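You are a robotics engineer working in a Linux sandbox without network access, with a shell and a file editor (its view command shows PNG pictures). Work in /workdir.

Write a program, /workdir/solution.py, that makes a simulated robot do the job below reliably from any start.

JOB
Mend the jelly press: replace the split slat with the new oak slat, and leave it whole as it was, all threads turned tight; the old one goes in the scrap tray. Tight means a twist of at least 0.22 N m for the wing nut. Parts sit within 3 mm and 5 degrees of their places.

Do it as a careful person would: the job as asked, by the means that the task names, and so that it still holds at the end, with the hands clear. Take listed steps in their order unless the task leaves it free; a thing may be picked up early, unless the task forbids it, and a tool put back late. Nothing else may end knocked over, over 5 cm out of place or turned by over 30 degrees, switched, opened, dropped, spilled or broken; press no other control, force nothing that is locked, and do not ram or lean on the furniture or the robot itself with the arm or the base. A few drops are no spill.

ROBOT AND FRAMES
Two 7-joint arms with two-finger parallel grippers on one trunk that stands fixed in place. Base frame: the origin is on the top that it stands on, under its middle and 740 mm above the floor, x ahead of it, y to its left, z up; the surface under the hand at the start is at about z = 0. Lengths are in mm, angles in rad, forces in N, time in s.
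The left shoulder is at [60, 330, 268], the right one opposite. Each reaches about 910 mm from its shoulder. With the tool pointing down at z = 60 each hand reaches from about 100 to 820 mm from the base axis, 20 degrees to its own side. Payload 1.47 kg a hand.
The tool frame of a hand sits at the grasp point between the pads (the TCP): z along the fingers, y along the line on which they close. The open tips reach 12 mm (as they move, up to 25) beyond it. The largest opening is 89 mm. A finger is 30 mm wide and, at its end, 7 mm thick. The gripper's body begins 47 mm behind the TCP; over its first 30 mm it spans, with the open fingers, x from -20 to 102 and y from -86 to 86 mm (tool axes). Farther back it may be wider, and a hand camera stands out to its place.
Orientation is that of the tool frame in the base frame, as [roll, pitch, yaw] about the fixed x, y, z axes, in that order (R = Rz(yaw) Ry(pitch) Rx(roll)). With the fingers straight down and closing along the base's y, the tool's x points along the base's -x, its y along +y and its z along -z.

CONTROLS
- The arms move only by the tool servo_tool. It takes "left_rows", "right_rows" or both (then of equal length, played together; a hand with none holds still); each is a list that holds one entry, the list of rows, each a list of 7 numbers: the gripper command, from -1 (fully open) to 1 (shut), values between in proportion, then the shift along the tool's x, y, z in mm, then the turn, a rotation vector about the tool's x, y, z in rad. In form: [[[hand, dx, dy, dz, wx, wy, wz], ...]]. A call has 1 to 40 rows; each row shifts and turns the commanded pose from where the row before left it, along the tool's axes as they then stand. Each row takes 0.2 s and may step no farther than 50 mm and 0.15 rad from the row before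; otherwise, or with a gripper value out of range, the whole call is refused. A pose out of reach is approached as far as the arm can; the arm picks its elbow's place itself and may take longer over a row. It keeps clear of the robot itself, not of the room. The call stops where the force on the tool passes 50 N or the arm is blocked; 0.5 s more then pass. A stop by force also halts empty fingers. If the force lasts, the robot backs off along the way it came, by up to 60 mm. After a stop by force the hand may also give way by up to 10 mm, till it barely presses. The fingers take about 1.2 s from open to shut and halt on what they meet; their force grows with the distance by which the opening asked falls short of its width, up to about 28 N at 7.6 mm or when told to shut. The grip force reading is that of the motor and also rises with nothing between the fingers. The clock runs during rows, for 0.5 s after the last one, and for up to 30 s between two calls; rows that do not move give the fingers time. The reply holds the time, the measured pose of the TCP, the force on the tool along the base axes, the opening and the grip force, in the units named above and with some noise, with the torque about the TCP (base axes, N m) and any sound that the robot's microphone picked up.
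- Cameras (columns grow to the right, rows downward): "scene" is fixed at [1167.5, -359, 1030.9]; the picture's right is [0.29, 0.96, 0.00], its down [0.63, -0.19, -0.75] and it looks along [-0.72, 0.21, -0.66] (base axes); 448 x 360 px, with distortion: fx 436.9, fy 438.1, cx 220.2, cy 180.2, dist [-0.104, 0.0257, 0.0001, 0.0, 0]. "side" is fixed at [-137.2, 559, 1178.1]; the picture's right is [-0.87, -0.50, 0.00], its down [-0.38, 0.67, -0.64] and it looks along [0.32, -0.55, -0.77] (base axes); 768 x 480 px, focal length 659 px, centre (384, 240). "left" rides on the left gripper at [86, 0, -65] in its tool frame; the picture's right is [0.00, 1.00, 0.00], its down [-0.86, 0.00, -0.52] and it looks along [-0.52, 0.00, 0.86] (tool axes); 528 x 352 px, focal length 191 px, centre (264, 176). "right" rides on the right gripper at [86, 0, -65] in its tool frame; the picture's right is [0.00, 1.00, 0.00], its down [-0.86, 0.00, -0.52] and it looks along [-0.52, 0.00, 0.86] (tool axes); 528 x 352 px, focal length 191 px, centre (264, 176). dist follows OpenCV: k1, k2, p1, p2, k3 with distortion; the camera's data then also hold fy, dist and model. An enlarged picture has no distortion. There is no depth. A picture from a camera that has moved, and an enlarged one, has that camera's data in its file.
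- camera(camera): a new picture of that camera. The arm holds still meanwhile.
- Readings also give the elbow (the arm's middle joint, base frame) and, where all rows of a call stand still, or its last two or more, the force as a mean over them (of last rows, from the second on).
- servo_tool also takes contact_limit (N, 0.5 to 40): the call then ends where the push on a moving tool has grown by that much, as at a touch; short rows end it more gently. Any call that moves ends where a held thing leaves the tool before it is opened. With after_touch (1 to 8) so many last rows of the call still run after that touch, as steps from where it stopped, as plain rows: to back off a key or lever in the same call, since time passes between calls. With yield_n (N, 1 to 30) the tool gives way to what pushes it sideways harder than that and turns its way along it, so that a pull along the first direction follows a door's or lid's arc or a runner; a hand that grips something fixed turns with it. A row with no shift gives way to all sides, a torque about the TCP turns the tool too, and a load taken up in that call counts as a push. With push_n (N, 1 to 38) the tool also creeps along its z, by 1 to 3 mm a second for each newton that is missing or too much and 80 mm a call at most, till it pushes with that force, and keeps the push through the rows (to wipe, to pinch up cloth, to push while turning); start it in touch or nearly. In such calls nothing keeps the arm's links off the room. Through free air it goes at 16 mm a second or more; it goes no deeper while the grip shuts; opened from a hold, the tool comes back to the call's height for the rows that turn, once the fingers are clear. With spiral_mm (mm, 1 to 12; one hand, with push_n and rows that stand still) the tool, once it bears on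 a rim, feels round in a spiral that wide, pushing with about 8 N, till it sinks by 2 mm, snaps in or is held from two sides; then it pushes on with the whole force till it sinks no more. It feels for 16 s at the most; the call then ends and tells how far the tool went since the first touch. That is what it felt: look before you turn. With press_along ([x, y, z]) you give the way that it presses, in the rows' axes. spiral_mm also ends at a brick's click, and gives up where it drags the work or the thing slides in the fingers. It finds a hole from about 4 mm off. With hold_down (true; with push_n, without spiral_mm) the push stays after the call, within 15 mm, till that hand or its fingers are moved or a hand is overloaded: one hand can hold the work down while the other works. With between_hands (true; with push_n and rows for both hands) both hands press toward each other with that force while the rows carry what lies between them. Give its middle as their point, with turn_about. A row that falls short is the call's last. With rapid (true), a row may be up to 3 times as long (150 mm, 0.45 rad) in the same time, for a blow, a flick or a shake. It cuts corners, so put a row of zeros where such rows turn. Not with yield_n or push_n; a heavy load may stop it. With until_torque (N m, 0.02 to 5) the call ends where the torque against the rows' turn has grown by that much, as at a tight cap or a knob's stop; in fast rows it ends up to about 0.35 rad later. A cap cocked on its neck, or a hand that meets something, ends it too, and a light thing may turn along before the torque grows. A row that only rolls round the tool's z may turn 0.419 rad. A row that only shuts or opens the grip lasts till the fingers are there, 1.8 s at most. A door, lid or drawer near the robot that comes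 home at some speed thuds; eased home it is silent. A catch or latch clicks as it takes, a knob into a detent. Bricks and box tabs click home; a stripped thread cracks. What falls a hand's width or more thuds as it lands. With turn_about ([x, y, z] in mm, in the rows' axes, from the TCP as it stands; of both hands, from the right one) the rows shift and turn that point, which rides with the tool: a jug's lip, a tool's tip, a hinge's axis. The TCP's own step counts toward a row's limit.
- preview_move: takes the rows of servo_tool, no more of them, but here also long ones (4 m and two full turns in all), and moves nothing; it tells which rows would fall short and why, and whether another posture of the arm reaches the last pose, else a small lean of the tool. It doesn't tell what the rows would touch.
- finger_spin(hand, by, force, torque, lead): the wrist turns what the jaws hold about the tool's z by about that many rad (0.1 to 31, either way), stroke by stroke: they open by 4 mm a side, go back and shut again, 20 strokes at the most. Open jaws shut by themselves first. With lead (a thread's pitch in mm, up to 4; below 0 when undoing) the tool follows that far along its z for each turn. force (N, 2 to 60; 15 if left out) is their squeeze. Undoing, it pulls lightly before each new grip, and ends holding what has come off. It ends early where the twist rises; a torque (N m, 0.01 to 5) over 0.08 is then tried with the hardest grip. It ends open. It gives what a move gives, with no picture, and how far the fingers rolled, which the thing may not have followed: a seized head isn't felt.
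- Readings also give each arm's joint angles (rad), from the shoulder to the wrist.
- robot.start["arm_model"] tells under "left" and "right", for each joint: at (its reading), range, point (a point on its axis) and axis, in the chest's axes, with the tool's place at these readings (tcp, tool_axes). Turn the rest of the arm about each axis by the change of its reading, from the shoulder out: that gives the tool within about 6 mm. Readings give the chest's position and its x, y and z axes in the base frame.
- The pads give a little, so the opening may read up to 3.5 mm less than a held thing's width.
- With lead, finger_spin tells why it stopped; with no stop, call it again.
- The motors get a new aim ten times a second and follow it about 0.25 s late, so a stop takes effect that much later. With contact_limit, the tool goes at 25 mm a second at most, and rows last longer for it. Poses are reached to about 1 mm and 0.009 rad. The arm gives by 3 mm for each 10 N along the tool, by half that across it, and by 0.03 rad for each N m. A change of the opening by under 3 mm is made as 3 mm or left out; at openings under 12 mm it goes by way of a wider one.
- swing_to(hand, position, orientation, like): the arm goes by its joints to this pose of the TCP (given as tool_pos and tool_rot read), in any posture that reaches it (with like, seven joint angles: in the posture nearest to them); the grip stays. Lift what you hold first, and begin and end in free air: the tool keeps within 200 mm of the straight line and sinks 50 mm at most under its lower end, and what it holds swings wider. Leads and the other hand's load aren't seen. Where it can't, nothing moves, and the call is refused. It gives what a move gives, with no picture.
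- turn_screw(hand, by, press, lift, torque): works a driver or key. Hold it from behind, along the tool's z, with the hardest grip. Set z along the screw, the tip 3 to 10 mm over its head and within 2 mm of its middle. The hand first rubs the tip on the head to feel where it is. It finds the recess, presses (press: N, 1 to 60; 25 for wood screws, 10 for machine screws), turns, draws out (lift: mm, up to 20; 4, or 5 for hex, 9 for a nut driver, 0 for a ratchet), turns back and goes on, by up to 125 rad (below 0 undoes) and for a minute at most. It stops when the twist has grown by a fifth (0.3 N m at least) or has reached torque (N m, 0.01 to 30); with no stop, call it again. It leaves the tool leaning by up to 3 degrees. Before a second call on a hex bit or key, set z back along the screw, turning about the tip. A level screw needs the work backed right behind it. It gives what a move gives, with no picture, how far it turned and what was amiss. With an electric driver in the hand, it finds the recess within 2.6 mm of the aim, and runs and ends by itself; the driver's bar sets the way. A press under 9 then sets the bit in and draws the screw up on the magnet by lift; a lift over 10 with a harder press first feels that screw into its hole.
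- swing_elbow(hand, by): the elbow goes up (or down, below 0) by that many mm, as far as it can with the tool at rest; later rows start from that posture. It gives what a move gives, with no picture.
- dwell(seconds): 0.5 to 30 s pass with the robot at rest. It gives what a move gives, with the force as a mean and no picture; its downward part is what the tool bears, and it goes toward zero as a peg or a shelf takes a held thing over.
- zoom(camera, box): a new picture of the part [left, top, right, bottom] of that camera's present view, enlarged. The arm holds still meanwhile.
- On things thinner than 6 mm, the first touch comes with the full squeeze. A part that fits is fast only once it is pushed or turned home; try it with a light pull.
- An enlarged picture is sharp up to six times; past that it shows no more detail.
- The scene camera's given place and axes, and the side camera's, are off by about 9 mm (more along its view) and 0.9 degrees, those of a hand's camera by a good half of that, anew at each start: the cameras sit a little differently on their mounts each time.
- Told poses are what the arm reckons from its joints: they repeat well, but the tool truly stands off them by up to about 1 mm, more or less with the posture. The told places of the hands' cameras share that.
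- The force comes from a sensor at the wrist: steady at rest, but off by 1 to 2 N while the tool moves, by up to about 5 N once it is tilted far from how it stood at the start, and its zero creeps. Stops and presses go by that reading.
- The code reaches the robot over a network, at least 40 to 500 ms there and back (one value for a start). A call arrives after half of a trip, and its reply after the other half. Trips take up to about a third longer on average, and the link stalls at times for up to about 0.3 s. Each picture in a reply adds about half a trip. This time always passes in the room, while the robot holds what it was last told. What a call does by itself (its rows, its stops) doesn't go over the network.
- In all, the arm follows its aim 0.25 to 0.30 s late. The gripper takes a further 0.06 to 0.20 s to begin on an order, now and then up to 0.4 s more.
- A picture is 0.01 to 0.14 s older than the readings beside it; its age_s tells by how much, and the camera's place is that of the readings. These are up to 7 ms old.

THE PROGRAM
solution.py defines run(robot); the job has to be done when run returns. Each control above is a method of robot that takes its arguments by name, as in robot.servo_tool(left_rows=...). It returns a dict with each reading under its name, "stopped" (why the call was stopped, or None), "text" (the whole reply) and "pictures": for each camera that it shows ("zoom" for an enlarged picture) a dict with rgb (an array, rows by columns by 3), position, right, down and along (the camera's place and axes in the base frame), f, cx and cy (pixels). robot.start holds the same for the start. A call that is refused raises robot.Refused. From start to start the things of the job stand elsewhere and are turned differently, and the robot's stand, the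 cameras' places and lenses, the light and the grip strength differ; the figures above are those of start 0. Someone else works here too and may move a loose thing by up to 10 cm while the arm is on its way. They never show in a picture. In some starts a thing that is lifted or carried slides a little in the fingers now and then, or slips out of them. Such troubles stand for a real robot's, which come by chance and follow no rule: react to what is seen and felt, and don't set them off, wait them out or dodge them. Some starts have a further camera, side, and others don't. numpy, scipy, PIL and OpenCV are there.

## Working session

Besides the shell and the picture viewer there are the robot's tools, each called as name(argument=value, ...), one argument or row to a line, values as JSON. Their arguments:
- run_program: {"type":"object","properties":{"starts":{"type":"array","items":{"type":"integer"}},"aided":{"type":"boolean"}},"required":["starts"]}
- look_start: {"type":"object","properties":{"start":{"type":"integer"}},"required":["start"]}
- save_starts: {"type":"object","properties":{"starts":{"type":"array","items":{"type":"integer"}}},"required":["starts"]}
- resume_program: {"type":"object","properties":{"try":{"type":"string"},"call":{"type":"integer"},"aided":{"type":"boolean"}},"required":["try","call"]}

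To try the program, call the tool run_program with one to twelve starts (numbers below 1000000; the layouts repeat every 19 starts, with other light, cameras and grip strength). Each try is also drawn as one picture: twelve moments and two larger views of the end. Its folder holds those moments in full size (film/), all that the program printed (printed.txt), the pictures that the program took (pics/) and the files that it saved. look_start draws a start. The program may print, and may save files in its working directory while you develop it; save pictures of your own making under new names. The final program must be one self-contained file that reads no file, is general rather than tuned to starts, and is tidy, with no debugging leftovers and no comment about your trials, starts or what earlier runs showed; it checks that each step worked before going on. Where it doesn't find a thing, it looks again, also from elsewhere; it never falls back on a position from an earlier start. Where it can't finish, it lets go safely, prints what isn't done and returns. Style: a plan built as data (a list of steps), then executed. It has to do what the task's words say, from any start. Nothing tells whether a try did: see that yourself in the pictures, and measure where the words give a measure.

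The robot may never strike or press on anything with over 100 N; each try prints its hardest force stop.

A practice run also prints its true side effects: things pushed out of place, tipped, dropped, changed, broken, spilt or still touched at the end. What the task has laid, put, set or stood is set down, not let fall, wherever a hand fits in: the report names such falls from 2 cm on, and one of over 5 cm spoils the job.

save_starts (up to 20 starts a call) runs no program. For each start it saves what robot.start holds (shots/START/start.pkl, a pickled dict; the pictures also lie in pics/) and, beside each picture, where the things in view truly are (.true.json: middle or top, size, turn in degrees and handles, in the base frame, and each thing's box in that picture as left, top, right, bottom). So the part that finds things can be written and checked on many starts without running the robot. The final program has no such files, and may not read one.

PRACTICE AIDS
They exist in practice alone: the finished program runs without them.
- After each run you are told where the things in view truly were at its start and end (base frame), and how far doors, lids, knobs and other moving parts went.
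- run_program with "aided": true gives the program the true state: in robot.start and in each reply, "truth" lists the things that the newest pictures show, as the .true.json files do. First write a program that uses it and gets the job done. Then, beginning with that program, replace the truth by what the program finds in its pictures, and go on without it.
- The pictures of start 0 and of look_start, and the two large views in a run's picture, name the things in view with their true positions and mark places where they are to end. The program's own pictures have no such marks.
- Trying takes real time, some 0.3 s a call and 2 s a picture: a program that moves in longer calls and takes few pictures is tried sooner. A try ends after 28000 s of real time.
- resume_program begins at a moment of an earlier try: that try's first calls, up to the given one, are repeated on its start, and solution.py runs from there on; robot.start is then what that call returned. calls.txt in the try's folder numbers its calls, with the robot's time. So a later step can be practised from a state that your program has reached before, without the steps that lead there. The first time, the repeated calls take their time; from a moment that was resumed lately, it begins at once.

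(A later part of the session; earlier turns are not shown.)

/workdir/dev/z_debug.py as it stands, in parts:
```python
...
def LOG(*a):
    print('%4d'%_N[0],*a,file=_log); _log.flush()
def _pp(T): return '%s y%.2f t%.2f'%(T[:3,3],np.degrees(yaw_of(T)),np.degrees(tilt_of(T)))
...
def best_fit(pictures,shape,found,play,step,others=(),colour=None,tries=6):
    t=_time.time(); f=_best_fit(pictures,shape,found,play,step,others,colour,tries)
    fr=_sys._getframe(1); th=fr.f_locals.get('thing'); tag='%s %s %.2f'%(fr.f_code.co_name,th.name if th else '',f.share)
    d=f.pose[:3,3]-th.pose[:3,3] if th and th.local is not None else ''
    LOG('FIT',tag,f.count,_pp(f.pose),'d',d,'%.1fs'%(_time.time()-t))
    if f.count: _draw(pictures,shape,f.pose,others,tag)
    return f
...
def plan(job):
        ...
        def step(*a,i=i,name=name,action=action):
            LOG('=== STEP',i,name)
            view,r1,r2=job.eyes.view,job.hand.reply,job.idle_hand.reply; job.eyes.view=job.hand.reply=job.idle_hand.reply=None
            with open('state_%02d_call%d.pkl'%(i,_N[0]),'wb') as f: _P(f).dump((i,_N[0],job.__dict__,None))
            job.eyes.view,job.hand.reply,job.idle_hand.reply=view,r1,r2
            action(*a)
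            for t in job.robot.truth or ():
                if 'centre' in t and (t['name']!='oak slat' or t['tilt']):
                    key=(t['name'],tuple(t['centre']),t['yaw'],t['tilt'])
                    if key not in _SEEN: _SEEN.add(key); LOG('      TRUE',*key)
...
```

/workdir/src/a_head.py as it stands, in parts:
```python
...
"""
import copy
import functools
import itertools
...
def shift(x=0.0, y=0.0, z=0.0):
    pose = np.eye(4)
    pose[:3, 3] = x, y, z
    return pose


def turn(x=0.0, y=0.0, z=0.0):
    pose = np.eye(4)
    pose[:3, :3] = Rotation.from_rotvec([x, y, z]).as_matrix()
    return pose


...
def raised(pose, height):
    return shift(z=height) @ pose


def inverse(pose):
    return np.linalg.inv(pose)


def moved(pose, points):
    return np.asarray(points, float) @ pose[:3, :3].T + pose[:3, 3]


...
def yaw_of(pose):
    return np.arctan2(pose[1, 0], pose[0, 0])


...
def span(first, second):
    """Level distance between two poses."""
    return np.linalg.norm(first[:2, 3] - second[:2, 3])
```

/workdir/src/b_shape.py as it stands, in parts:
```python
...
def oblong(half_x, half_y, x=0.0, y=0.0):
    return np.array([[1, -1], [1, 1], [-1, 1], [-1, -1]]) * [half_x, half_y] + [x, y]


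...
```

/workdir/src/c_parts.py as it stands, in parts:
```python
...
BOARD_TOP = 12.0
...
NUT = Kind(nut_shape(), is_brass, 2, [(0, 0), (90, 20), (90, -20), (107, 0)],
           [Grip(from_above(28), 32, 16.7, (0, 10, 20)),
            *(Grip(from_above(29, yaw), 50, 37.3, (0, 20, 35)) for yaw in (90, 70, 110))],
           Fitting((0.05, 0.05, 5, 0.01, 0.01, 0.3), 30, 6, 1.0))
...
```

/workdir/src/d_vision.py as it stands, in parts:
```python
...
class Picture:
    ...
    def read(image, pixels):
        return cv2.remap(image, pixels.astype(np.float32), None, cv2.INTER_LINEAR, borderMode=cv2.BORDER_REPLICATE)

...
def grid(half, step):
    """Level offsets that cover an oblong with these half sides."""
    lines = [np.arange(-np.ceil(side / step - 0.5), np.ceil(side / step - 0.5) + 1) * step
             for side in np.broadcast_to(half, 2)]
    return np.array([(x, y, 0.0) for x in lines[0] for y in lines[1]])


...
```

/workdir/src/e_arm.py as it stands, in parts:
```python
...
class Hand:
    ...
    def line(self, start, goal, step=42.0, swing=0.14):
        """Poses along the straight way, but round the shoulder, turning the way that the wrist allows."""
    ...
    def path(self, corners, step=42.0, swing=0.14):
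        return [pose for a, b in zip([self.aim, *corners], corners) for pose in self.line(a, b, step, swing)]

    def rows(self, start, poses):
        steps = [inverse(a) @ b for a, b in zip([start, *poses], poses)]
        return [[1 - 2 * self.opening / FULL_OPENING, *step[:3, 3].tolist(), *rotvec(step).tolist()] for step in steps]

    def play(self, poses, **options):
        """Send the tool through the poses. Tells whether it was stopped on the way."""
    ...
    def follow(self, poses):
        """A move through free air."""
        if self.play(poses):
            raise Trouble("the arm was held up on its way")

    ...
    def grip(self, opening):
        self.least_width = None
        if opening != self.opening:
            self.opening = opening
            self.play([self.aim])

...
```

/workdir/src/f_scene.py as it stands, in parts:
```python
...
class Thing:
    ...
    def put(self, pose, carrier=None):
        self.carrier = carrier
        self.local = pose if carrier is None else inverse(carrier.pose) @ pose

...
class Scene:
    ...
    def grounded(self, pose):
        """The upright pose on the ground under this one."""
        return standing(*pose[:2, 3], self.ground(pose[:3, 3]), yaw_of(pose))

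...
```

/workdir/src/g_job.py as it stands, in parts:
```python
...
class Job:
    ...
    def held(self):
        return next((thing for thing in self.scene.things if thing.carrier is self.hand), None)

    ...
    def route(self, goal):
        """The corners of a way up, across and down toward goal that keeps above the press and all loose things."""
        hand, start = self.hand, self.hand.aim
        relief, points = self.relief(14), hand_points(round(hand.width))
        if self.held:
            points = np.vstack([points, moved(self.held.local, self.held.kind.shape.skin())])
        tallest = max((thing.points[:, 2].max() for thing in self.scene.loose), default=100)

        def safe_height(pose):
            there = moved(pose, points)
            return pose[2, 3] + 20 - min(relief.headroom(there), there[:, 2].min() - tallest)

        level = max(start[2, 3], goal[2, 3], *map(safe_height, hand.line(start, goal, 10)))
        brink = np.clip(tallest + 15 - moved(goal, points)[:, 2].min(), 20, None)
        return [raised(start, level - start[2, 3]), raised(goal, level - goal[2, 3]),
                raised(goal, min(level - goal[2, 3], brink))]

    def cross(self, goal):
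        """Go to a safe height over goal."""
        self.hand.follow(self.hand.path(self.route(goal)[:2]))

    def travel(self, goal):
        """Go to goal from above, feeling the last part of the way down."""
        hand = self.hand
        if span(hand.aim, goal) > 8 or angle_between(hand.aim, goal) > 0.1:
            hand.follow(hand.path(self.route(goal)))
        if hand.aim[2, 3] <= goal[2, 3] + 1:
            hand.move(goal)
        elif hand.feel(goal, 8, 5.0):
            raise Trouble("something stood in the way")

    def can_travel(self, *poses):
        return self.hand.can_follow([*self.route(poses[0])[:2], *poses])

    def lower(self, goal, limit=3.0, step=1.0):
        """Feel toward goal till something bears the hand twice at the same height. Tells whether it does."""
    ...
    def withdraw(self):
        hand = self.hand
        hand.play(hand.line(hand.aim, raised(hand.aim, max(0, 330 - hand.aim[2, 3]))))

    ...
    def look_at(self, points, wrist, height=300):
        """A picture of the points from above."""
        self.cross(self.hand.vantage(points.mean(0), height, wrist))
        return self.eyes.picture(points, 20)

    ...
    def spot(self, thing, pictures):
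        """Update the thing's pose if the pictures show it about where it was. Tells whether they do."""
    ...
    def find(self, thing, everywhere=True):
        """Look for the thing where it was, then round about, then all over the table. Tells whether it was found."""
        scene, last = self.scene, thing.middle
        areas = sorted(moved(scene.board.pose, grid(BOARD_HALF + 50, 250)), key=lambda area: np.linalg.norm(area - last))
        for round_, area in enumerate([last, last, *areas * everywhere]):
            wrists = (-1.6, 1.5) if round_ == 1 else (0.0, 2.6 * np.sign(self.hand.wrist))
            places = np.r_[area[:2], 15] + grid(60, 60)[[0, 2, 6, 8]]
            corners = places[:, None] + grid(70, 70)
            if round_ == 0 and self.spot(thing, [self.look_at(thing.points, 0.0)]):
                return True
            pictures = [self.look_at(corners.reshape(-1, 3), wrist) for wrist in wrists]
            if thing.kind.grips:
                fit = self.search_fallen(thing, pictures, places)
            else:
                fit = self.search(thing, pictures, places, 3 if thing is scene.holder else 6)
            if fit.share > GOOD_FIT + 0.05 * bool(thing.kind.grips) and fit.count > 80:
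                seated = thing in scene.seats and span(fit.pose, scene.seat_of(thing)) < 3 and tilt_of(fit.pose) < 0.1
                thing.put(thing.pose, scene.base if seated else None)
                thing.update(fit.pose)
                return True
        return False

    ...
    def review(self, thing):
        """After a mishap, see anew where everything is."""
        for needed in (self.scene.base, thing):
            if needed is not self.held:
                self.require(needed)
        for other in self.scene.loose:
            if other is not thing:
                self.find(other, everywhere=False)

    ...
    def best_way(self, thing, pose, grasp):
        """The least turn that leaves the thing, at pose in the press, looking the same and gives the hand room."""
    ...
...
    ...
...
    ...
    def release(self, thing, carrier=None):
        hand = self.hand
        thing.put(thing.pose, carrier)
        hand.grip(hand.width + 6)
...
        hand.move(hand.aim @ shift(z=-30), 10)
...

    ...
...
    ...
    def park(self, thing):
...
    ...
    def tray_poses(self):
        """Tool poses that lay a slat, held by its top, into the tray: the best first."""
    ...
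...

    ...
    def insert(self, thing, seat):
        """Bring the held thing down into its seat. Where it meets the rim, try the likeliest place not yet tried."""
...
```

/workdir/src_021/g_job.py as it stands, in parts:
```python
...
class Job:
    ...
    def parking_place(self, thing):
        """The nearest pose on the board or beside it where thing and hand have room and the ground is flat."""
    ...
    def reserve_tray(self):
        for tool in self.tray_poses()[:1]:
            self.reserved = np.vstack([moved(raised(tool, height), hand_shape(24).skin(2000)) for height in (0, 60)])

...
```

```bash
            return (np.linalg.norm(rotvec(way)) + 50 * (not self.hand.reaches(tool))
                    + max(0, -relief.headroom(moved(tool, points[points[:, 2] < -30]))))
        return min(thing.likenesses(), key=cost)

    def grips_for(self, thing):
        """(grip, askew) for a loose thing as it lies: the plainest and roomiest first."""
        relief, floor, options = self.relief(3, thing), thing.points[:, 2].min(), []
        for grip, way in itertools.product(thing.kind.grips, thing.likenesses()):
            for lean in {sign * lean for lean in grip.leans for sign in (-1, 1)}:
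                tool = thing.pose @ way @ grip.pose @ shift(z=PAD) @ turn(y=deg(lean)) @ shift(z=-PAD)
                lift = max(0, floor + 1 - moved(tool, hand_points(grip.width))[:, 2].min())
                tool, askew = raised(tool, lift), grip is not thing.kind.grips[0] or lean != 0 or lift > 3
                grasp, tilt = inverse(thing.pose) @ tool, tilt_of(tool @ DOWN)
                if lift < 18 and tilt < deg(62) and moved(grasp, hand_points(grip.width))[:, 2].min() > 0:
                    room = min(relief.headroom(moved(tool @ shift(z=-back), hand_points(grip.opening)))
                               for back in (0, 25, 50))
                    cost = (3 * askew + 3 * tilt + 4 * askew * abs(tool[2, 1]) + max(0, -1 - room)
                            + 0.3 * angle_between(grasp, thing.grip.pose) + 20 * (not self.hand.reaches(tool)))
                    options.append((cost, grip._replace(pose=grasp), askew))
        return [option[1:] for option in sorted(options, key=lambda option: option[0])]

    def choose_grip(self, thing):
        if thing.carrier is self.scene.base:
            usual = thing.kind.grips[0] if thing.askew else thing.grip
            thing.grip = usual._replace(pose=self.best_way(thing, thing.pose, usual.pose) @ usual.pose)
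            thing.askew = False
            return
        for grip, askew in self.grips_for(thing)[:12]:
            tool = thing.pose @ grip.pose
            if self.can_travel(tool @ shift(z=-50), tool):
                thing.grip, thing.askew = grip, askew
                return
        raise Trouble(f"the hand cannot get at the {thing.name}")

    def standoff(self, thing, height):
        """The pose on the way in to the chosen grip from which the tool is so high over the thing."""
        tool = thing.pose @ thing.grip.pose
        return tool @ shift(z=-max(thing.points[:, 2].max() + height - tool[2, 3], height / 2))

    def locate(self, thing):
        """Bring the open hand over the thing and see exactly how it stands."""
        for _ in range(3):
            self.choose_grip(thing)
            self.hand.grip(thing.grip.opening)
            self.travel(self.standoff(thing, 50))
            expected = thing.pose
            if not self.spot(thing, [self.eyes.picture(thing.points)]):
                break
            if span(expected, thing.pose) < 4 and angle_between(expected, thing.pose) < 0.5:
                return
        raise Trouble(f"the {thing.name} was not where it had been")

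    def close_in(self, thing, tool):
        """From its standoff, bring the open fingers round the thing."""
        clear = tool @ shift(z=(inverse(tool) @ self.standoff(thing, 30))[2, 3])
        self.hand.settle(clear)
        if self.hand.feel(tool, 5, 3.0) and np.linalg.norm((tool - self.hand.pose)[:3, 3]) > 2.5:
            self.hand.move(clear)
            raise Trouble(f"the fingers met something beside the {thing.name}")

    def squeeze(self, thing):
        hand, opening = self.hand, self.hand.opening
        hand.grip(0)
        if abs(hand.width - thing.grip.width) > 2.5:
            hand.grip(opening)
            raise Trouble(f"the fingers missed the {thing.name}")

    def hold(self, thing):
        """The thing rides with the hand from now on; the pads have centred it between them."""
        thing.put(thing.pose, self.hand)
        thing.local = shift(y=-moved(thing.local @ thing.grip.pose, PAD * UP)[1]) @ thing.local
        self.hand.least_width = 2.0

    def take(self, thing):
        carrier = thing.carrier
        self.locate(thing)
        self.close_in(thing, thing.pose @ thing.grip.pose)
        self.squeeze(thing)
        self.hold(thing)
        for _ in range(3):
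            if not self.hand.feel(raised(self.hand.aim, 28), 15):
                return
        self.release(thing, carrier)
        raise Trouble(f"the {thing.name} would not come out")

    def fetch(self, thing):
        """Get the thing into the hand by its usual grip. Any other grip only serves to stand it in the open."""
        for _ in range(3):
            if self.held is thing:
                self.park(thing)
            if thing.kind is NUT and thing.carrier is self.scene.base:
                self.unscrew(thing)
            else:
                self.take(thing)
            if not thing.askew:
                return
        raise Trouble(f"there was no good grip on the {thing.name}")

    def measure_held(self, thing, picture=None):
        """See how the thing sits in the fingers now: it may have slid or swung in them."""
        picture = picture or self.eyes.picture(thing.points, 25 if thing.askew else 15)
        shape, slides = thing.kind.shape, np.outer(np.arange(-16, 4), UP)
        poses, play = [thing.pose], thing.kind.fitting.play
        if thing.askew:
            pads = self.hand.pose @ shift(z=PAD)
            poses = [pads @ turn(y=swing) @ inverse(pads) @ thing.pose for swing in np.linspace(-0.8, 0.8, 41)]
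            play = (2, 2, 3, 0.1, 0.1, 0.1)
        if thing.kind is NUT:
            poses = [pose @ way for pose in poses for way in turns(shape.points, 1.5, 0.9)]
        found = [(1, thing.pose), *scan([picture], shape, poses, slides, 1.3)]
        fit = best_fit([picture], shape, found, play, 1.5, self.scene.apart_from(thing), tries=4)
        if fit.share >= GOOD_FIT:
            thing.put(fit.pose, self.hand)

    def release(self, thing, carrier=None):
        hand = self.hand
        thing.put(thing.pose, carrier)
        hand.grip(hand.width + 6)
        hand.grip(thing.grip.opening)
        hand.move(hand.aim @ shift(z=-30), 10)
        hand.move(raised(hand.aim, 20))

    # ------------------------------------------------------------ putting things down

    def parking_places(self, thing):
        """Poses on the board or beside it where thing and hand have room and the ground is flat: the nearest first."""
        scene, hand, usual = self.scene, self.hand, thing.kind.grips[0]
        others, outline = scene.apart_from(hand, thing), thing.kind.shape.skin(200)
        grips = [thing.grip, usual] if thing.askew else [thing.grip]
        room = np.vstack([outline, *(moved(grip.pose, hand_points(grip.opening)) for grip in grips)])
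        foot = np.linalg.norm(outline[outline[:, 2] < 3, :2], axis=1).max()
        places = moved(scene.board.pose, grid(BOARD_HALF + 190 - foot, 12))
        places[:, 2] = scene.ground(places)
        places = places[(np.abs(scene.beyond_board(places)) > foot + 10) & (places[:, 0] > 150)]
        cost = np.linalg.norm(places[:, :2] - thing.pose[:2, 3], axis=1) + 40 * (scene.beyond_board(places) > 0)
        yaw = split_yaw(hand.aim)[0] - split_yaw(thing.grip.pose)[0]
        options = sorted((cost[k] + 13 * abs(j), k, j) for k in range(len(places)) for j in range(-6, 6))
        reserved, offered = cKDTree(self.reserved), []
        for margin, farthest in ((20, 600), (14, 640), (8, 655)):
            relief = Relief(scene, others, margin)
            open_ground = relief.under(places) <= places[:, 2] + 1
            for _, k, j in options:
                if not open_ground[k]:
                    continue
                pose = standing(*places[k], yaw + j * np.pi / 6)
                tool = pose @ thing.grip.pose
                if (hand.reaches(tool, 250, farthest) and abs(hand.wrist_angle(tool)) < 2.5
                        and tool[0, 3] > 150 and self.idle_hand.distance(tool) > 210
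                        and relief.admits(moved(pose, room), pose[2, 3])
                        and reserved.query(moved(pose, outline))[0].min() > margin + 5
                        and all(span(pose, other) > 40 or angle_between(pose, other) > 1 for other in offered)):
                    offered.append(pose)
                    yield pose

    def park(self, thing):
        """Stand the held thing on free ground."""
        places = itertools.islice(self.parking_places(thing), 20)
        pose = next((pose for pose in places if self.can_travel(pose @ inverse(thing.local))), None)
        if pose is None:
            raise Trouble(f"there is no room for the {thing.name}")
        self.cross(pose @ inverse(thing.local))
        self.measure_held(thing)
        if thing.kind is NUT:
            pose = pose @ turn(z=yaw_of(inverse(pose) @ thing.pose))
        tool = pose @ inverse(thing.local)
        self.travel(raised(tool, 12))
        if not self.lower(raised(tool, -6), step=1.5):
            raise Trouble(f"nothing bore the {thing.name}")
        self.release(thing)
        thing.put(pose)
        if not self.spot(thing, [self.eyes.picture(thing.points)]):
            raise Trouble(f"the {thing.name} did not stay where it was put")

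    def tray_poses(self):
        """Tool poses that lay a slat, held by its top, into the tray: the best first."""
        tray, relief = self.scene.tray, self.relief(10, self.scene.tray, self.scene.split_slat)
        options = []
        for angle in np.arange(24) * np.pi / 12:
            slat = tray.pose @ turn(z=angle) @ shift(-35, 0, TRAY_FLOOR + 10) @ turn(y=deg(68))
            tool = slat @ SLAT.grips[0].pose
            heading = np.arctan2(tool[1, 2], tool[0, 2]) - self.hand.bearing(tool)
            room = relief.headroom(moved(tool, hand_points(24)))
            options.append((abs(wrap(heading - 0.7)) + abs(np.sin(angle)) + max(0, 4 - room), tool))
        return [tool for cost, tool in sorted(options, key=lambda option: option[0]) if cost < 6]

    def reserve(self):
        """Note the room that the hand will need at the tray and at the new slat, so that nothing is stood there."""
        slat = self.scene.new_slat
        tools = [*self.tray_poses()[:1], *(slat.pose @ grip.pose for grip, _ in self.grips_for(slat)[:1])]
        self.reserved = np.vstack([self.reserved, *(moved(raised(tool, height), hand_points(24))
                                                    for tool in tools for height in (0, 60))])

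    def scrap(self, slat):
        """Lay the held slat in the tray."""
        scene, hand = self.scene, self.hand
        if not self.spot(scene.tray, [self.look_at(scene.tray.points, -1.2, 230)]):
            self.require(scene.tray)
        self.measure_held(slat)
        slide = inverse(slat.local @ slat.grip.pose)[2, 3]
        tools = (tool @ shift(z=slide) for tool in self.tray_poses())
        tool = next((tool for tool in tools if self.can_travel(raised(tool, -10))), None)
        if tool is None:
            raise Trouble("the hand cannot get into the tray")
        self.travel(raised(tool, 15))
        if not self.lower(raised(tool, -12)):
            raise Trouble("the tray's floor was not felt")
        slat.put(slat.pose)
        hand.grip(13)
        hand.grip(24)
        hand.move(raised(hand.aim, 140), 20)
        fit = self.search_fallen(slat, [self.look_at(scene.tray.points, wrist, 200) for wrist in (-1.2, 0.4)],
                                 [scene.tray.pose[:3, 3]])
        if fit.share > GOOD_FIT:
            slat.put(fit.pose)
        if fit.share <= GOOD_FIT or not scene.in_tray(slat):
            raise Trouble(f"the {slat.name} was not seen in the tray")

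    # ------------------------------------------------------------ putting things in their seats

    def aim_at(self, thing, seat):
        """From just above the seat, measure where the press stands and how the thing is held."""
        scene, base = self.scene, self.scene.base
        if not self.spot(base, [self.eyes.picture(base.points)]):
            raise Trouble("the press was not where it had been")
        picture = self.eyes.picture(np.vstack([thing.points, moved(base.pose @ seat, 5 * UP)]), 15)
        self.measure_held(thing, picture)
        if thing.kind is NUT:
            stud = BASE.shape.around(seat[:3, 3], 12)
            others = [*scene.apart_from(base), (YOKE.shape, scene.yoke.pose)]
            fit = refine([picture], stud, base.pose, (2, 2, 0.3, 1e-5, 1e-5, 1e-5), others)
            if fit.share >= GOOD_FIT:
                base.put(fit.pose)

    def insert(self, thing, seat):
        """Bring the held thing down into its seat. Where it meets the rim, try the likeliest place not yet tried."""
        base, hand, (_, hover, depth, slack) = self.scene.base, self.hand, thing.kind.fitting
        seat = seat @ self.best_way(thing, base.pose @ seat, inverse(thing.local))

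        def tool(height, offset=(0, 0, 0)):
            return base.pose @ seat @ shift(*offset) @ shift(z=height) @ inverse(thing.local)

        def place():
            return (inverse(base.pose @ seat) @ thing.pose)[:3, 3]

        self.travel(tool(hover))
        self.aim_at(thing, seat)
        hand.trim(1.0)
        hand.move(tool(hover - 2))
        if hand.feel(tool(depth + 4), 4, 3.0):
            self.measure_held(thing)
        offsets = grid(4 * slack, slack / 3)
        covers = np.exp(-(np.linalg.norm(offsets - offsets[:, None], axis=2) / slack) ** 4)
        chance = 1 / (1 + (np.linalg.norm(offsets, axis=1) / slack) ** 2) ** 2
        for attempt in range(20):
            offset = offsets[np.argmax(covers @ chance)]
            hand.trim(0.5)
            hand.move(tool(depth + 3, offset))
            self.lower(tool(-4, offset))
            if place()[2] > 1.5 and (attempt % 3 == 1 or abs(place()[2] - depth) > 1.5):
                self.measure_held(thing)
            if 1.5 < place()[2] < depth - 2:
                self.lower(tool(-4, offset), 8)
            if place()[2] < 1.5:
                return self.release(thing, base)
            chance *= 1 - 0.85 * np.exp(-(np.linalg.norm((offsets - place())[:, :2], axis=1) / slack) ** 4)
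        hand.move(tool(hover))
        raise Trouble(f"the {thing.name} would not go into its place")

    def check_seated(self, thing, picture):
        seat = self.scene.seat_of(thing)
        thing.put(seat @ turn(z=yaw_of(inverse(seat) @ thing.pose)), self.scene.base)
        fit = self.fit_near(thing, [picture], IN_SEAT, 3)
        miss = inverse(thing.pose) @ fit.pose
        if fit.share < GOOD_FIT or np.linalg.norm(miss[:3, 3]) > 2.8 or tilt_of(miss) > deg(4):
            raise Trouble(f"the {thing.name} does not sit in its place")
        thing.put(thing.pose @ turn(z=yaw_of(miss)), self.scene.base)

    def refit(self, thing):
        self.insert(thing, self.scene.seats[thing])
        self.check_seated(thing, self.eyes.picture(thing.points))

    # ------------------------------------------------------------ the wing nuts

    def start_strokes(self, nut, way):
        """Bring the fingers round the nut so that the wrist has room for half a turn that way (1 undoes)."""
        hand = self.hand
        self.locate(nut)
        hand.grip(STROKE_OPENING)
        tool = nut.pose @ nut.grip.pose
        middle = wrap(hand.wrist_angle(tool) - way * np.pi / 2, np.pi)
        wrist = np.clip(middle, np.pi / 2 - WRIST_LIMIT, WRIST_LIMIT - np.pi / 2) + way * np.pi / 2
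        tool = tool @ turn(z=wrist - hand.wrist_angle(tool))
        hand.roll(hand.wrist_angle(hand.aim) - wrist)
        self.close_in(nut, tool)
        return tool

    def stroke_back(self, tool):
        hand = self.hand
        hand.grip(STROKE_OPENING)
        hand.follow(hand.rolled(hand.wrist + wrap(hand.wrist_angle(hand.aim) - hand.wrist) - hand.wrist_angle(tool)))
        hand.settle(tool, 1.0)

    def unscrew(self, nut):
        """Turn the nut back by half turns till it comes away at a light pull."""
        hand, base = self.hand, self.scene.base
        tool = self.start_strokes(nut, 1)
        for _ in range(24):
            self.squeeze(nut)
            if hand.roll(np.pi, THREAD_PITCH / 2):
                raise Trouble(f"the {nut.name} would not turn")
            tool = raised(tool, THREAD_PITCH / 2)
            nut.put(raised(nut.pose, THREAD_PITCH / 2), base)
            if nut.local[2, 3] > self.scene.seats[nut][2, 3] + THREAD_LENGTH - 2:
                end = hand.aim
                if not hand.feel(raised(end, 4), 3, 1.0):
                    nut.put(hand.pose @ inverse(nut.grip.pose))
                    self.hold(nut)
                    return hand.move(raised(hand.aim, 12), 6)
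                hand.move(end)
            self.stroke_back(tool)
        raise Trouble(f"the {nut.name} did not come off")

    def screw_on(self, nut):
        """Set the held nut on its stud and turn it down till it is tight."""
        stud = self.scene.seat_of(nut)
        tool = pointing(stud[:3, 3], self.hand.bearing(stud) - np.pi / 2)
        self.insert(nut, self.scene.seats[nut] @ standing(0, 0, THREAD_LENGTH, yaw_of(tool @ nut.local) - yaw_of(stud)))
        self.tighten(nut)
        self.check_seated(nut, self.eyes.picture(nut.points))

    def tighten(self, nut):
        hand, base, seat = self.hand, self.scene.base, self.scene.seats[nut]
        tool = self.start_strokes(nut, -1)
        for _ in range(24):
            zero = hand.twist
            self.squeeze(nut)
            if hand.roll(-np.pi, -THREAD_PITCH / 2, 0.25, until_torque=0.15):
                firm = 0
                while firm < 2 and hand.wrist < WRIST_LIMIT + 0.08 and not hand.roll(-0.05):
                    firm += hand.twist - zero > TIGHT
                if firm == 2:
                    nut.put(nut.pose @ turn(z=yaw_of(hand.pose @ DOWN) - yaw_of(nut.pose) + deg(20)), base)
                    hand.grip(STROKE_OPENING)
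                    return hand.move(raised(hand.aim, 50), 10)
            sink = np.clip(nut.local[2, 3] - seat[2, 3], 0, THREAD_PITCH / 2)
            tool = raised(tool, -sink)
            nut.put(raised(nut.pose, -sink), base)
            self.stroke_back(tool)
        raise Trouble(f"the {nut.name} did not come tight")

    # ------------------------------------------------------------ steps

    def bring(self, thing, deliver):
        """Fetch the thing and deliver it. Where something goes wrong, look round and start over."""
        scene = self.scene
        for attempt in range(TRIES):
            try:
                if attempt:
                    self.review(thing)
                if not (thing is scene.split_slat and thing in scene.loose and scene.in_tray(thing)):
                    self.fetch(thing)
                    deliver(thing)
                return
            except (Trouble, self.robot.Refused) as trouble:
                print(f"{thing.name}: {trouble}")
                if isinstance(trouble, Dropped):
                    thing.put(scene.grounded(thing.pose))
                if not self.held:
                    self.hand.grip(thing.grip.opening)
                self.withdraw()
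        raise Trouble(f"the {thing.name} could not be brought")

    def inspect(self):
        """Look the mended press over."""
        scene = self.scene
        picture = self.look_at(scene.base.points, -1.0, 320)
        if not self.spot(scene.base, [picture]):
            raise Trouble("the press does not look whole")

    def finish(self):
        """Set down whatever is still held, and take the hand clear."""
        thing = self.held
        try:
            if thing:
                self.park(thing)
        except (Trouble, Lost, self.robot.Refused):
            if self.held and self.lower(raised(self.hand.aim, -self.hand.aim[2, 3]), 5, 5.0):
                self.release(thing)
        self.withdraw()


def plan(job):
    """The steps, each as its name, an action and what that acts on."""
    scene = job.scene
    first, second = scene.nuts
    return [
        ("find the press", job.survey),
        ("find the scrap tray", job.find_tray),
        ("find the new slat", job.find_new_slat),
        ("keep the way to both free", job.reserve),
        ("take off the first wing nut", job.bring, first, job.park),
        ("take off the second wing nut", job.bring, second, job.park),
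        ("take off the yoke", job.bring, scene.yoke, job.park),
        ("take off the collar", job.bring, scene.collar, job.park),
        ("take off the hoop", job.bring, scene.hoop, job.park),
        ("find the split slat", job.find_split_slat),
        ("lay the split slat in the scrap tray", job.bring, scene.split_slat, job.scrap),
        ("put in the new slat", job.bring, scene.new_slat, job.refit),
        ("put the hoop back", job.bring, scene.hoop, job.refit),
        ("put the collar back", job.bring, scene.collar, job.refit),
        ("put the yoke back", job.bring, scene.yoke, job.refit),
        ("screw the second wing nut on tight", job.bring, second, job.screw_on),
        ("screw the first wing nut on tight", job.bring, first, job.screw_on),
        ("look the press over", job.inspect),
    ]


def run(robot):
    job = Job(robot)
    steps = plan(job)
    for index, (name, action, *arguments) in enumerate(steps):
        try:
            action(*arguments)
        except (Trouble, Lost, robot.Refused) as trouble:
            print(f"Stopped: {trouble}. Not done: " + "; ".join(step[0] for step in steps[index:]))
            break
    job.finish()
E
python - <<'E'
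p='/workdir/src/a_head.py'; s=open(p).read()
s=s.replace('''    """A step did not go as planned."""
''','''    """A step did not go as planned."""


class Dropped(Trouble):
    """The held thing has left the fingers."""


class Lost(Exception):
    """A thing is nowhere to be seen, so trying again is of no use."""
''')
open(p,'w').write(s)
p='/workdir/src/e_arm.py'; s=open(p).read()
s=s.replace('''class Dropped(Trouble):
    """The held thing has left the fingers."""


''','')
open(p,'w').write(s)
E
./build.sh dev/z_debug.py; cat dev/t5.py
```

```text
exec(open('/workdir/dev/lib.py').read())
import sys
class R:
    Refused=Exception
def layout(s):
    f=f'/workdir/dev/lay_{s}.pkl'
    st=pickle.load(open(f'/workdir/shots/{s}/start.pkl','rb')); r=R(); r.start=st; job=Job(r); sc=job.scene
    if not os.path.exists(f):
        T={}
        for g in glob.glob(f'shots/{s}/**/*.true.json',recursive=True):
            d=json.load(open(g)); d=d if isinstance(d,list) else d.get('things',d)
            for t in d:
                if 'centre' in t and (t['name']!='oak slat' or t['centre'][2]<60): T[t['name']]=t
        P=[Picture(st['pictures'][c],np.eye(4)) for c in ('scene','side','right') if c in st['pictures']]
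        ways=[standing(320,-30,0,-np.pi/2)@w for w in turns(BOARD.shape,12,np.pi/2)]
        b=best_fit(P[:1],BOARD.shape,scan(P[:1],BOARD.shape,ways,grid((150,220),12),12),ON_LEVEL,12); sc.board.put(b.pose)
        tr=max((job.search(sc.tray,[p],job.board_places(),8) for p in P),key=lambda f:f.share)
        pose=lambda t:standing(*t['centre'][:2],12,deg(t['yaw']))
        pickle.dump((b.pose,tr.pose,pose(T['jelly press base']),pose(T['oak slat'])),open(f,'wb')); print('fit',s,b.share,tr.share,pp(b.pose),pp(tr.pose))
    b,tr,base,sl=pickle.load(open(f,'rb')); sc.board.put(b); sc.tray.put(tr); sc.base.put(base); sc.new_slat.put(sl); sc.holder.put(sl)
    return job
if __name__=='__main__':
  ims=[]
  for s in range(19):
    job=layout(s); sc=job.scene; t0=time.time(); job.reserve_tray(); out=[]
    for th in [*sc.nuts,sc.yoke,sc.collar,sc.hoop]:
        th.grasp=job.best_way(th,th.pose,th.grasp)@th.grasp
        try: p=job.parking_place(th); out.append((round(span(p,th.pose)),round(job.hand.distance(p@th.grasp)))); th.put(p)
        except Trouble as e: out.append(None)
    n=len(job.tray_poses()); print(s,out,'tray options',n,'%.1fs'%(time.time()-t0))
    H=Relief(sc,sc.apart_from(),0).heights[100:400,100:650]
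    im=np.dstack([np.clip(H*2+40*(H>0),0,255)]*3).astype(np.uint8); c=((job.reserved[:2000,:2]-Relief.CORNER)/2-100).astype(int).clip(0,[299,549]); im[c[:,0],c[:,1],0]=255
    im=im[::-1,::-1].copy(); cv2.putText(im,str(s),(5,290),0,.8,(255,255,0),2); ims.append(cv2.resize(im,None,fx=.6,fy=.6,interpolation=cv2.INTER_AREA))
  sheet(ims,4)
```

```bash
cd /workdir && cat > dev/ed.py <<'E'
def edit(p,*pairs):
    p='/workdir/src/'+p; s=open(p).read()
    for a,b in pairs:
        assert s.count(a)>=1,(p,a)
        s=s.replace(a,b,1)
    open(p,'w').write(s)
E
python - <<'E'
import sys; sys.path.insert(0,'dev'); from ed import edit
edit('g_job.py',('''        level = max(start[2, 3], goal[2, 3], *map(safe_height, hand.line(start, goal, 10)))
        brink = np.clip(tallest + 15 - moved(goal, points)[:, 2].min(), 20, None)
        return [raised(start, level - start[2, 3]), raised(goal, level - goal[2, 3]),
                raised(goal, min(level - goal[2, 3], brink))]

    def cross(self, goal):
        """Go to a safe height over goal."""
        self.hand.follow(self.hand.path(self.route(goal)[:2]))
''','''        level = max(start[2, 3], goal[2, 3], *map(safe_height, hand.line(start, goal, 10)))
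        return [raised(start, level - start[2, 3]), raised(goal, level - goal[2, 3]),
                raised(goal, max(0, safe_height(goal) - goal[2, 3]))]

    def cross(self, goal):
        """Go to goal, or to a safe height over it."""
        self.hand.follow(self.hand.path(self.route(goal)))
'''),
("            hand.follow(hand.path(self.route(goal)))\n","            self.cross(goal)\n"),
("[*self.route(poses[0])[:2], *poses]","[*self.route(poses[0]), *poses]"),
('''        if thing.kind is NUT:
            pose = pose @ turn(z=yaw_of(inverse(pose) @ thing.pose))
''','''        pose = pose @ turn(z=yaw_of(inverse(pose) @ thing.pose))
'''),
('''            wrists = (-1.6, 1.5) if round_ == 1 else (0.0, 2.6 * np.sign(self.hand.wrist))
            places = np.r_[area[:2], 15] + grid(60, 60)[[0, 2, 6, 8]]
            corners = places[:, None] + grid(70, 70)
            if round_ == 0 and self.spot(thing, [self.look_at(thing.points, 0.0)]):
                return True
            pictures = [self.look_at(corners.reshape(-1, 3), wrist) for wrist in wrists]
''','''            places, corners = (np.c_[area[:2] + oblong(half, half), np.full(4, BOARD_TOP)] for half in (60, 120))
            pictures = [self.look_at(corners, wrist) for wrist in ((-1.6, 1.5) if round_ % 2 else (0.0, -2.6))]
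'''),
('''        areas = sorted(moved(scene.board''','''        if self.spot(thing, [self.look_at(thing.points, 0.0)]):
            return True
        areas = sorted(moved(scene.board'''),
('''                if attempt:
                    self.review(thing)
''','''                if attempt:
                    self.review(thing)
'''),
('''                if not self.held:
                    self.hand.grip(thing.grip.opening)
                self.withdraw()
        raise''','''        raise'''),
('''        """After a mishap, see anew where everything is."""
''','''        """After a mishap, back off and see anew where everything is."""
        if not self.held:
            self.hand.grip(thing.grip.opening)
        self.withdraw()
'''),
('''        thing = self.held
        try:
            if thing:
                self.park(thing)
        except (Trouble, Lost, self.robot.Refused):
            if self.held and self.lower(raised(self.hand.aim, -self.hand.aim[2, 3]), 5, 5.0):
                self.release(thing)
        self.withdraw()
''','''        hand, thing = self.hand, self.held
        with contextlib.suppress(Trouble, self.robot.Refused):
            if thing:
                self.park(thing)
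        with contextlib.suppress(Trouble, self.robot.Refused):
            if hand.least_width:
                self.lower(raised(hand.aim, -hand.aim[2, 3]), 5, 5.0)
        hand.grip(max(hand.opening, hand.width + 20 * (hand.opening == 0)))
        self.withdraw()
'''))
edit('a_head.py',("import copy\n","import contextlib\nimport copy\n"))
E
cat >> dev/z_debug.py <<'E'

_DROPS={}; _SHIFTS={}; _STEP=[None]; _SEED=[0]
_bring=Job.bring
def bring(self,thing,deliver):
    sh=_SHIFTS.pop(_STEP[0],None)
    if sh:
        th=getattr(self.scene,sh[0]) if sh[0] else thing; rng=np.random.default_rng(_SEED[0]+_STEP[0]); a=rng.uniform(0,6.28)
        th.put(self.scene.grounded(shift(*(sh[1]*np.array([np.cos(a),np.sin(a)])))@th.pose@turn(z=rng.uniform(-.3,.3)))); LOG('INJECT belief shift',th.name,_pp(th.pose))
    return _bring(self,thing,deliver)
Job.bring=bring
_cross=Job.cross
def cross(self,goal):
    h=self.hand
    if self.held and _STEP[0] in _DROPS and span(h.aim,goal)>40:
        fr=_DROPS.pop(_STEP[0]); c=self.route(goal); poses=h.path(c); n0=len(h.line(h.aim,c[0])); n1=len(h.line(c[0],c[1]))
        if fr is None: fr=np.random.default_rng(_SEED[0]+_STEP[0]).uniform(.4,1.3)
        k=min(len(poses),n0+max(1,int(round(fr*n1)))); rows=h.rows(h.aim,poses[:k+1])[:38]
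        rows[-1][0]=rows[-2][0]=-.4; rows.append([-.4]+[0]*6)
        h.reply=self.robot.servo_tool(right_rows=[rows]); h.aim=h.pose; LOG('INJECT drop',self.held.name,_pp(self.held.pose))
        h.play([h.aim])
    return _cross(self,goal)
Job.cross=cross
_print=print
def print(*a): LOG('PRINT',*a); _print(*a)
E
python - <<'E'
p='/workdir/dev/z_debug.py'; s=open(p).read()
s=s.replace("            LOG('=== STEP',i,name)\n","            LOG('=== STEP',i,name); _STEP[0]=i; _SEED[0]=int(abs(job.robot.start['right_tool_pos'][0])*1000+job.robot.start['pictures']['right']['rgb'].sum()%1000)\n")
s=s.replace("    LOG('FIT',tag","    if fr.f_code.co_name=='search_fallen':\n        for t in _J[0].robot.truth or ():\n            if 'centre' in t and t['name'].split()[-1]==th.name.split()[-1] and (t['name']!='oak slat' or t['centre'][2]!=68): LOG('      NOW',t['name'],t['centre'],t['yaw'],t['tilt'])\n        LOG('      mid',moved(f.pose,th.kind.shape.middle))\n    LOG('FIT',tag")
open(p,'w').write(s)
p='/workdir/dev/t5.py'; s=open(p).read()
s=s.replace("job.reserve_tray()","job.reserve()").replace("th.grasp=job.best_way(th,th.pose,th.grasp)@th.grasp","job.choose_grip(th); job.hand.aim=th.pose@th.grip.pose").replace("p=job.parking_place(th)","p=next(job.parking_places(th))").replace("th.grasp","th.grip.pose").replace("except Trouble as e","except StopIteration").replace("n=len(job.tray_poses());","n=len(job.tray_poses()),[job.grips_for(t)[0][1] for t in [sc.new_slat,sc.hoop,sc.collar,sc.yoke,*sc.nuts]];")
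open(p,'w').write(s)
E
./build.sh dev/z_debug.py; python dev/t5.py
```

```text
0 [(96, 591), (109, 369), (136, 504), (189, 258), (521, 257)] tray options (2, [False, False, False, False, True, False]) 1.0s
1 [(97, 526), (100, 266), (130, 358), (227, 531), (453, 329)] tray options (3, [False, False, False, False, True, True]) 1.4s
2 [(93, 565), (113, 357), (150, 495), (432, 260), (475, 264)] tray options (5, [False, False, False, False, False, False]) 1.0s
3 [(200, 339), (103, 318), (165, 371), (499, 255), (202, 623)] tray options (4, [False, False, False, False, False, False]) 1.7s
4 [(103, 590), (105, 397), (172, 328), (235, 406), (527, 283)] tray options (6, [False, False, False, False, False, True]) 1.3s
5 [(160, 500), (100, 483), (173, 378), (178, 596), (193, 401)] tray options (3, [False, False, False, False, False, True]) 1.2s
6 [(93, 414), (104, 322), (157, 469), (207, 474), (390, 251)] tray options (6, [False, False, False, False, False, False]) 1.0s
7 [(93, 588), (102, 369), (166, 434), (211, 476), (530, 346)] tray options (6, [False, False, False, False, False, False]) 1.4s
8 [(211, 442), (100, 328), (354, 387), (484, 252), (184, 635)] tray options (2, [False, False, False, False, False, False]) 2.8s
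9 [(199, 469), (110, 331), (548, 323), (610, 260), None] tray options (5, [False, False, False, False, False, False]) 4.6s
10 [(94, 447), (103, 329), (128, 419), (305, 558), (506, 301)] tray options (7, [False, False, False, False, False, False]) 1.3s
11 [(93, 551), (169, 252), (164, 309), (181, 581), (216, 485)] tray options (6, [False, False, False, False, False, False]) 1.0s
12 [(97, 565), (99, 430), (160, 572), (183, 282), (501, 264)] tray options (6, [False, False, False, False, False, False]) 1.3s
13 [(164, 481), (102, 441), (180, 328), (583, 259), (625, 259)] tray options (5, [False, False, False, False, False, False]) 2.2s
14 [(89, 596), (104, 290), (207, 257), (451, 258), (517, 256)] tray options (4, [False, False, False, False, False, False]) 1.8s
15 [(158, 548), (103, 291), (127, 429), (254, 256), (599, 267)] tray options (4, [False, False, False, False, False, False]) 1.1s
16 [(92, 534), (212, 385), (173, 477), (211, 257), (256, 403)] tray options (3, [False, False, False, False, True, True]) 1.4s
17 [(210, 456), (102, 350), (163, 352), (238, 390), (582, 257)] tray options (5, [False, False, False, False, False, True]) 1.1s
18 [(170, 552), (129, 486), (149, 442), (250, 309), (427, 329)] tray options (8, [False, False, False, False, False, False]) 1.8s
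```

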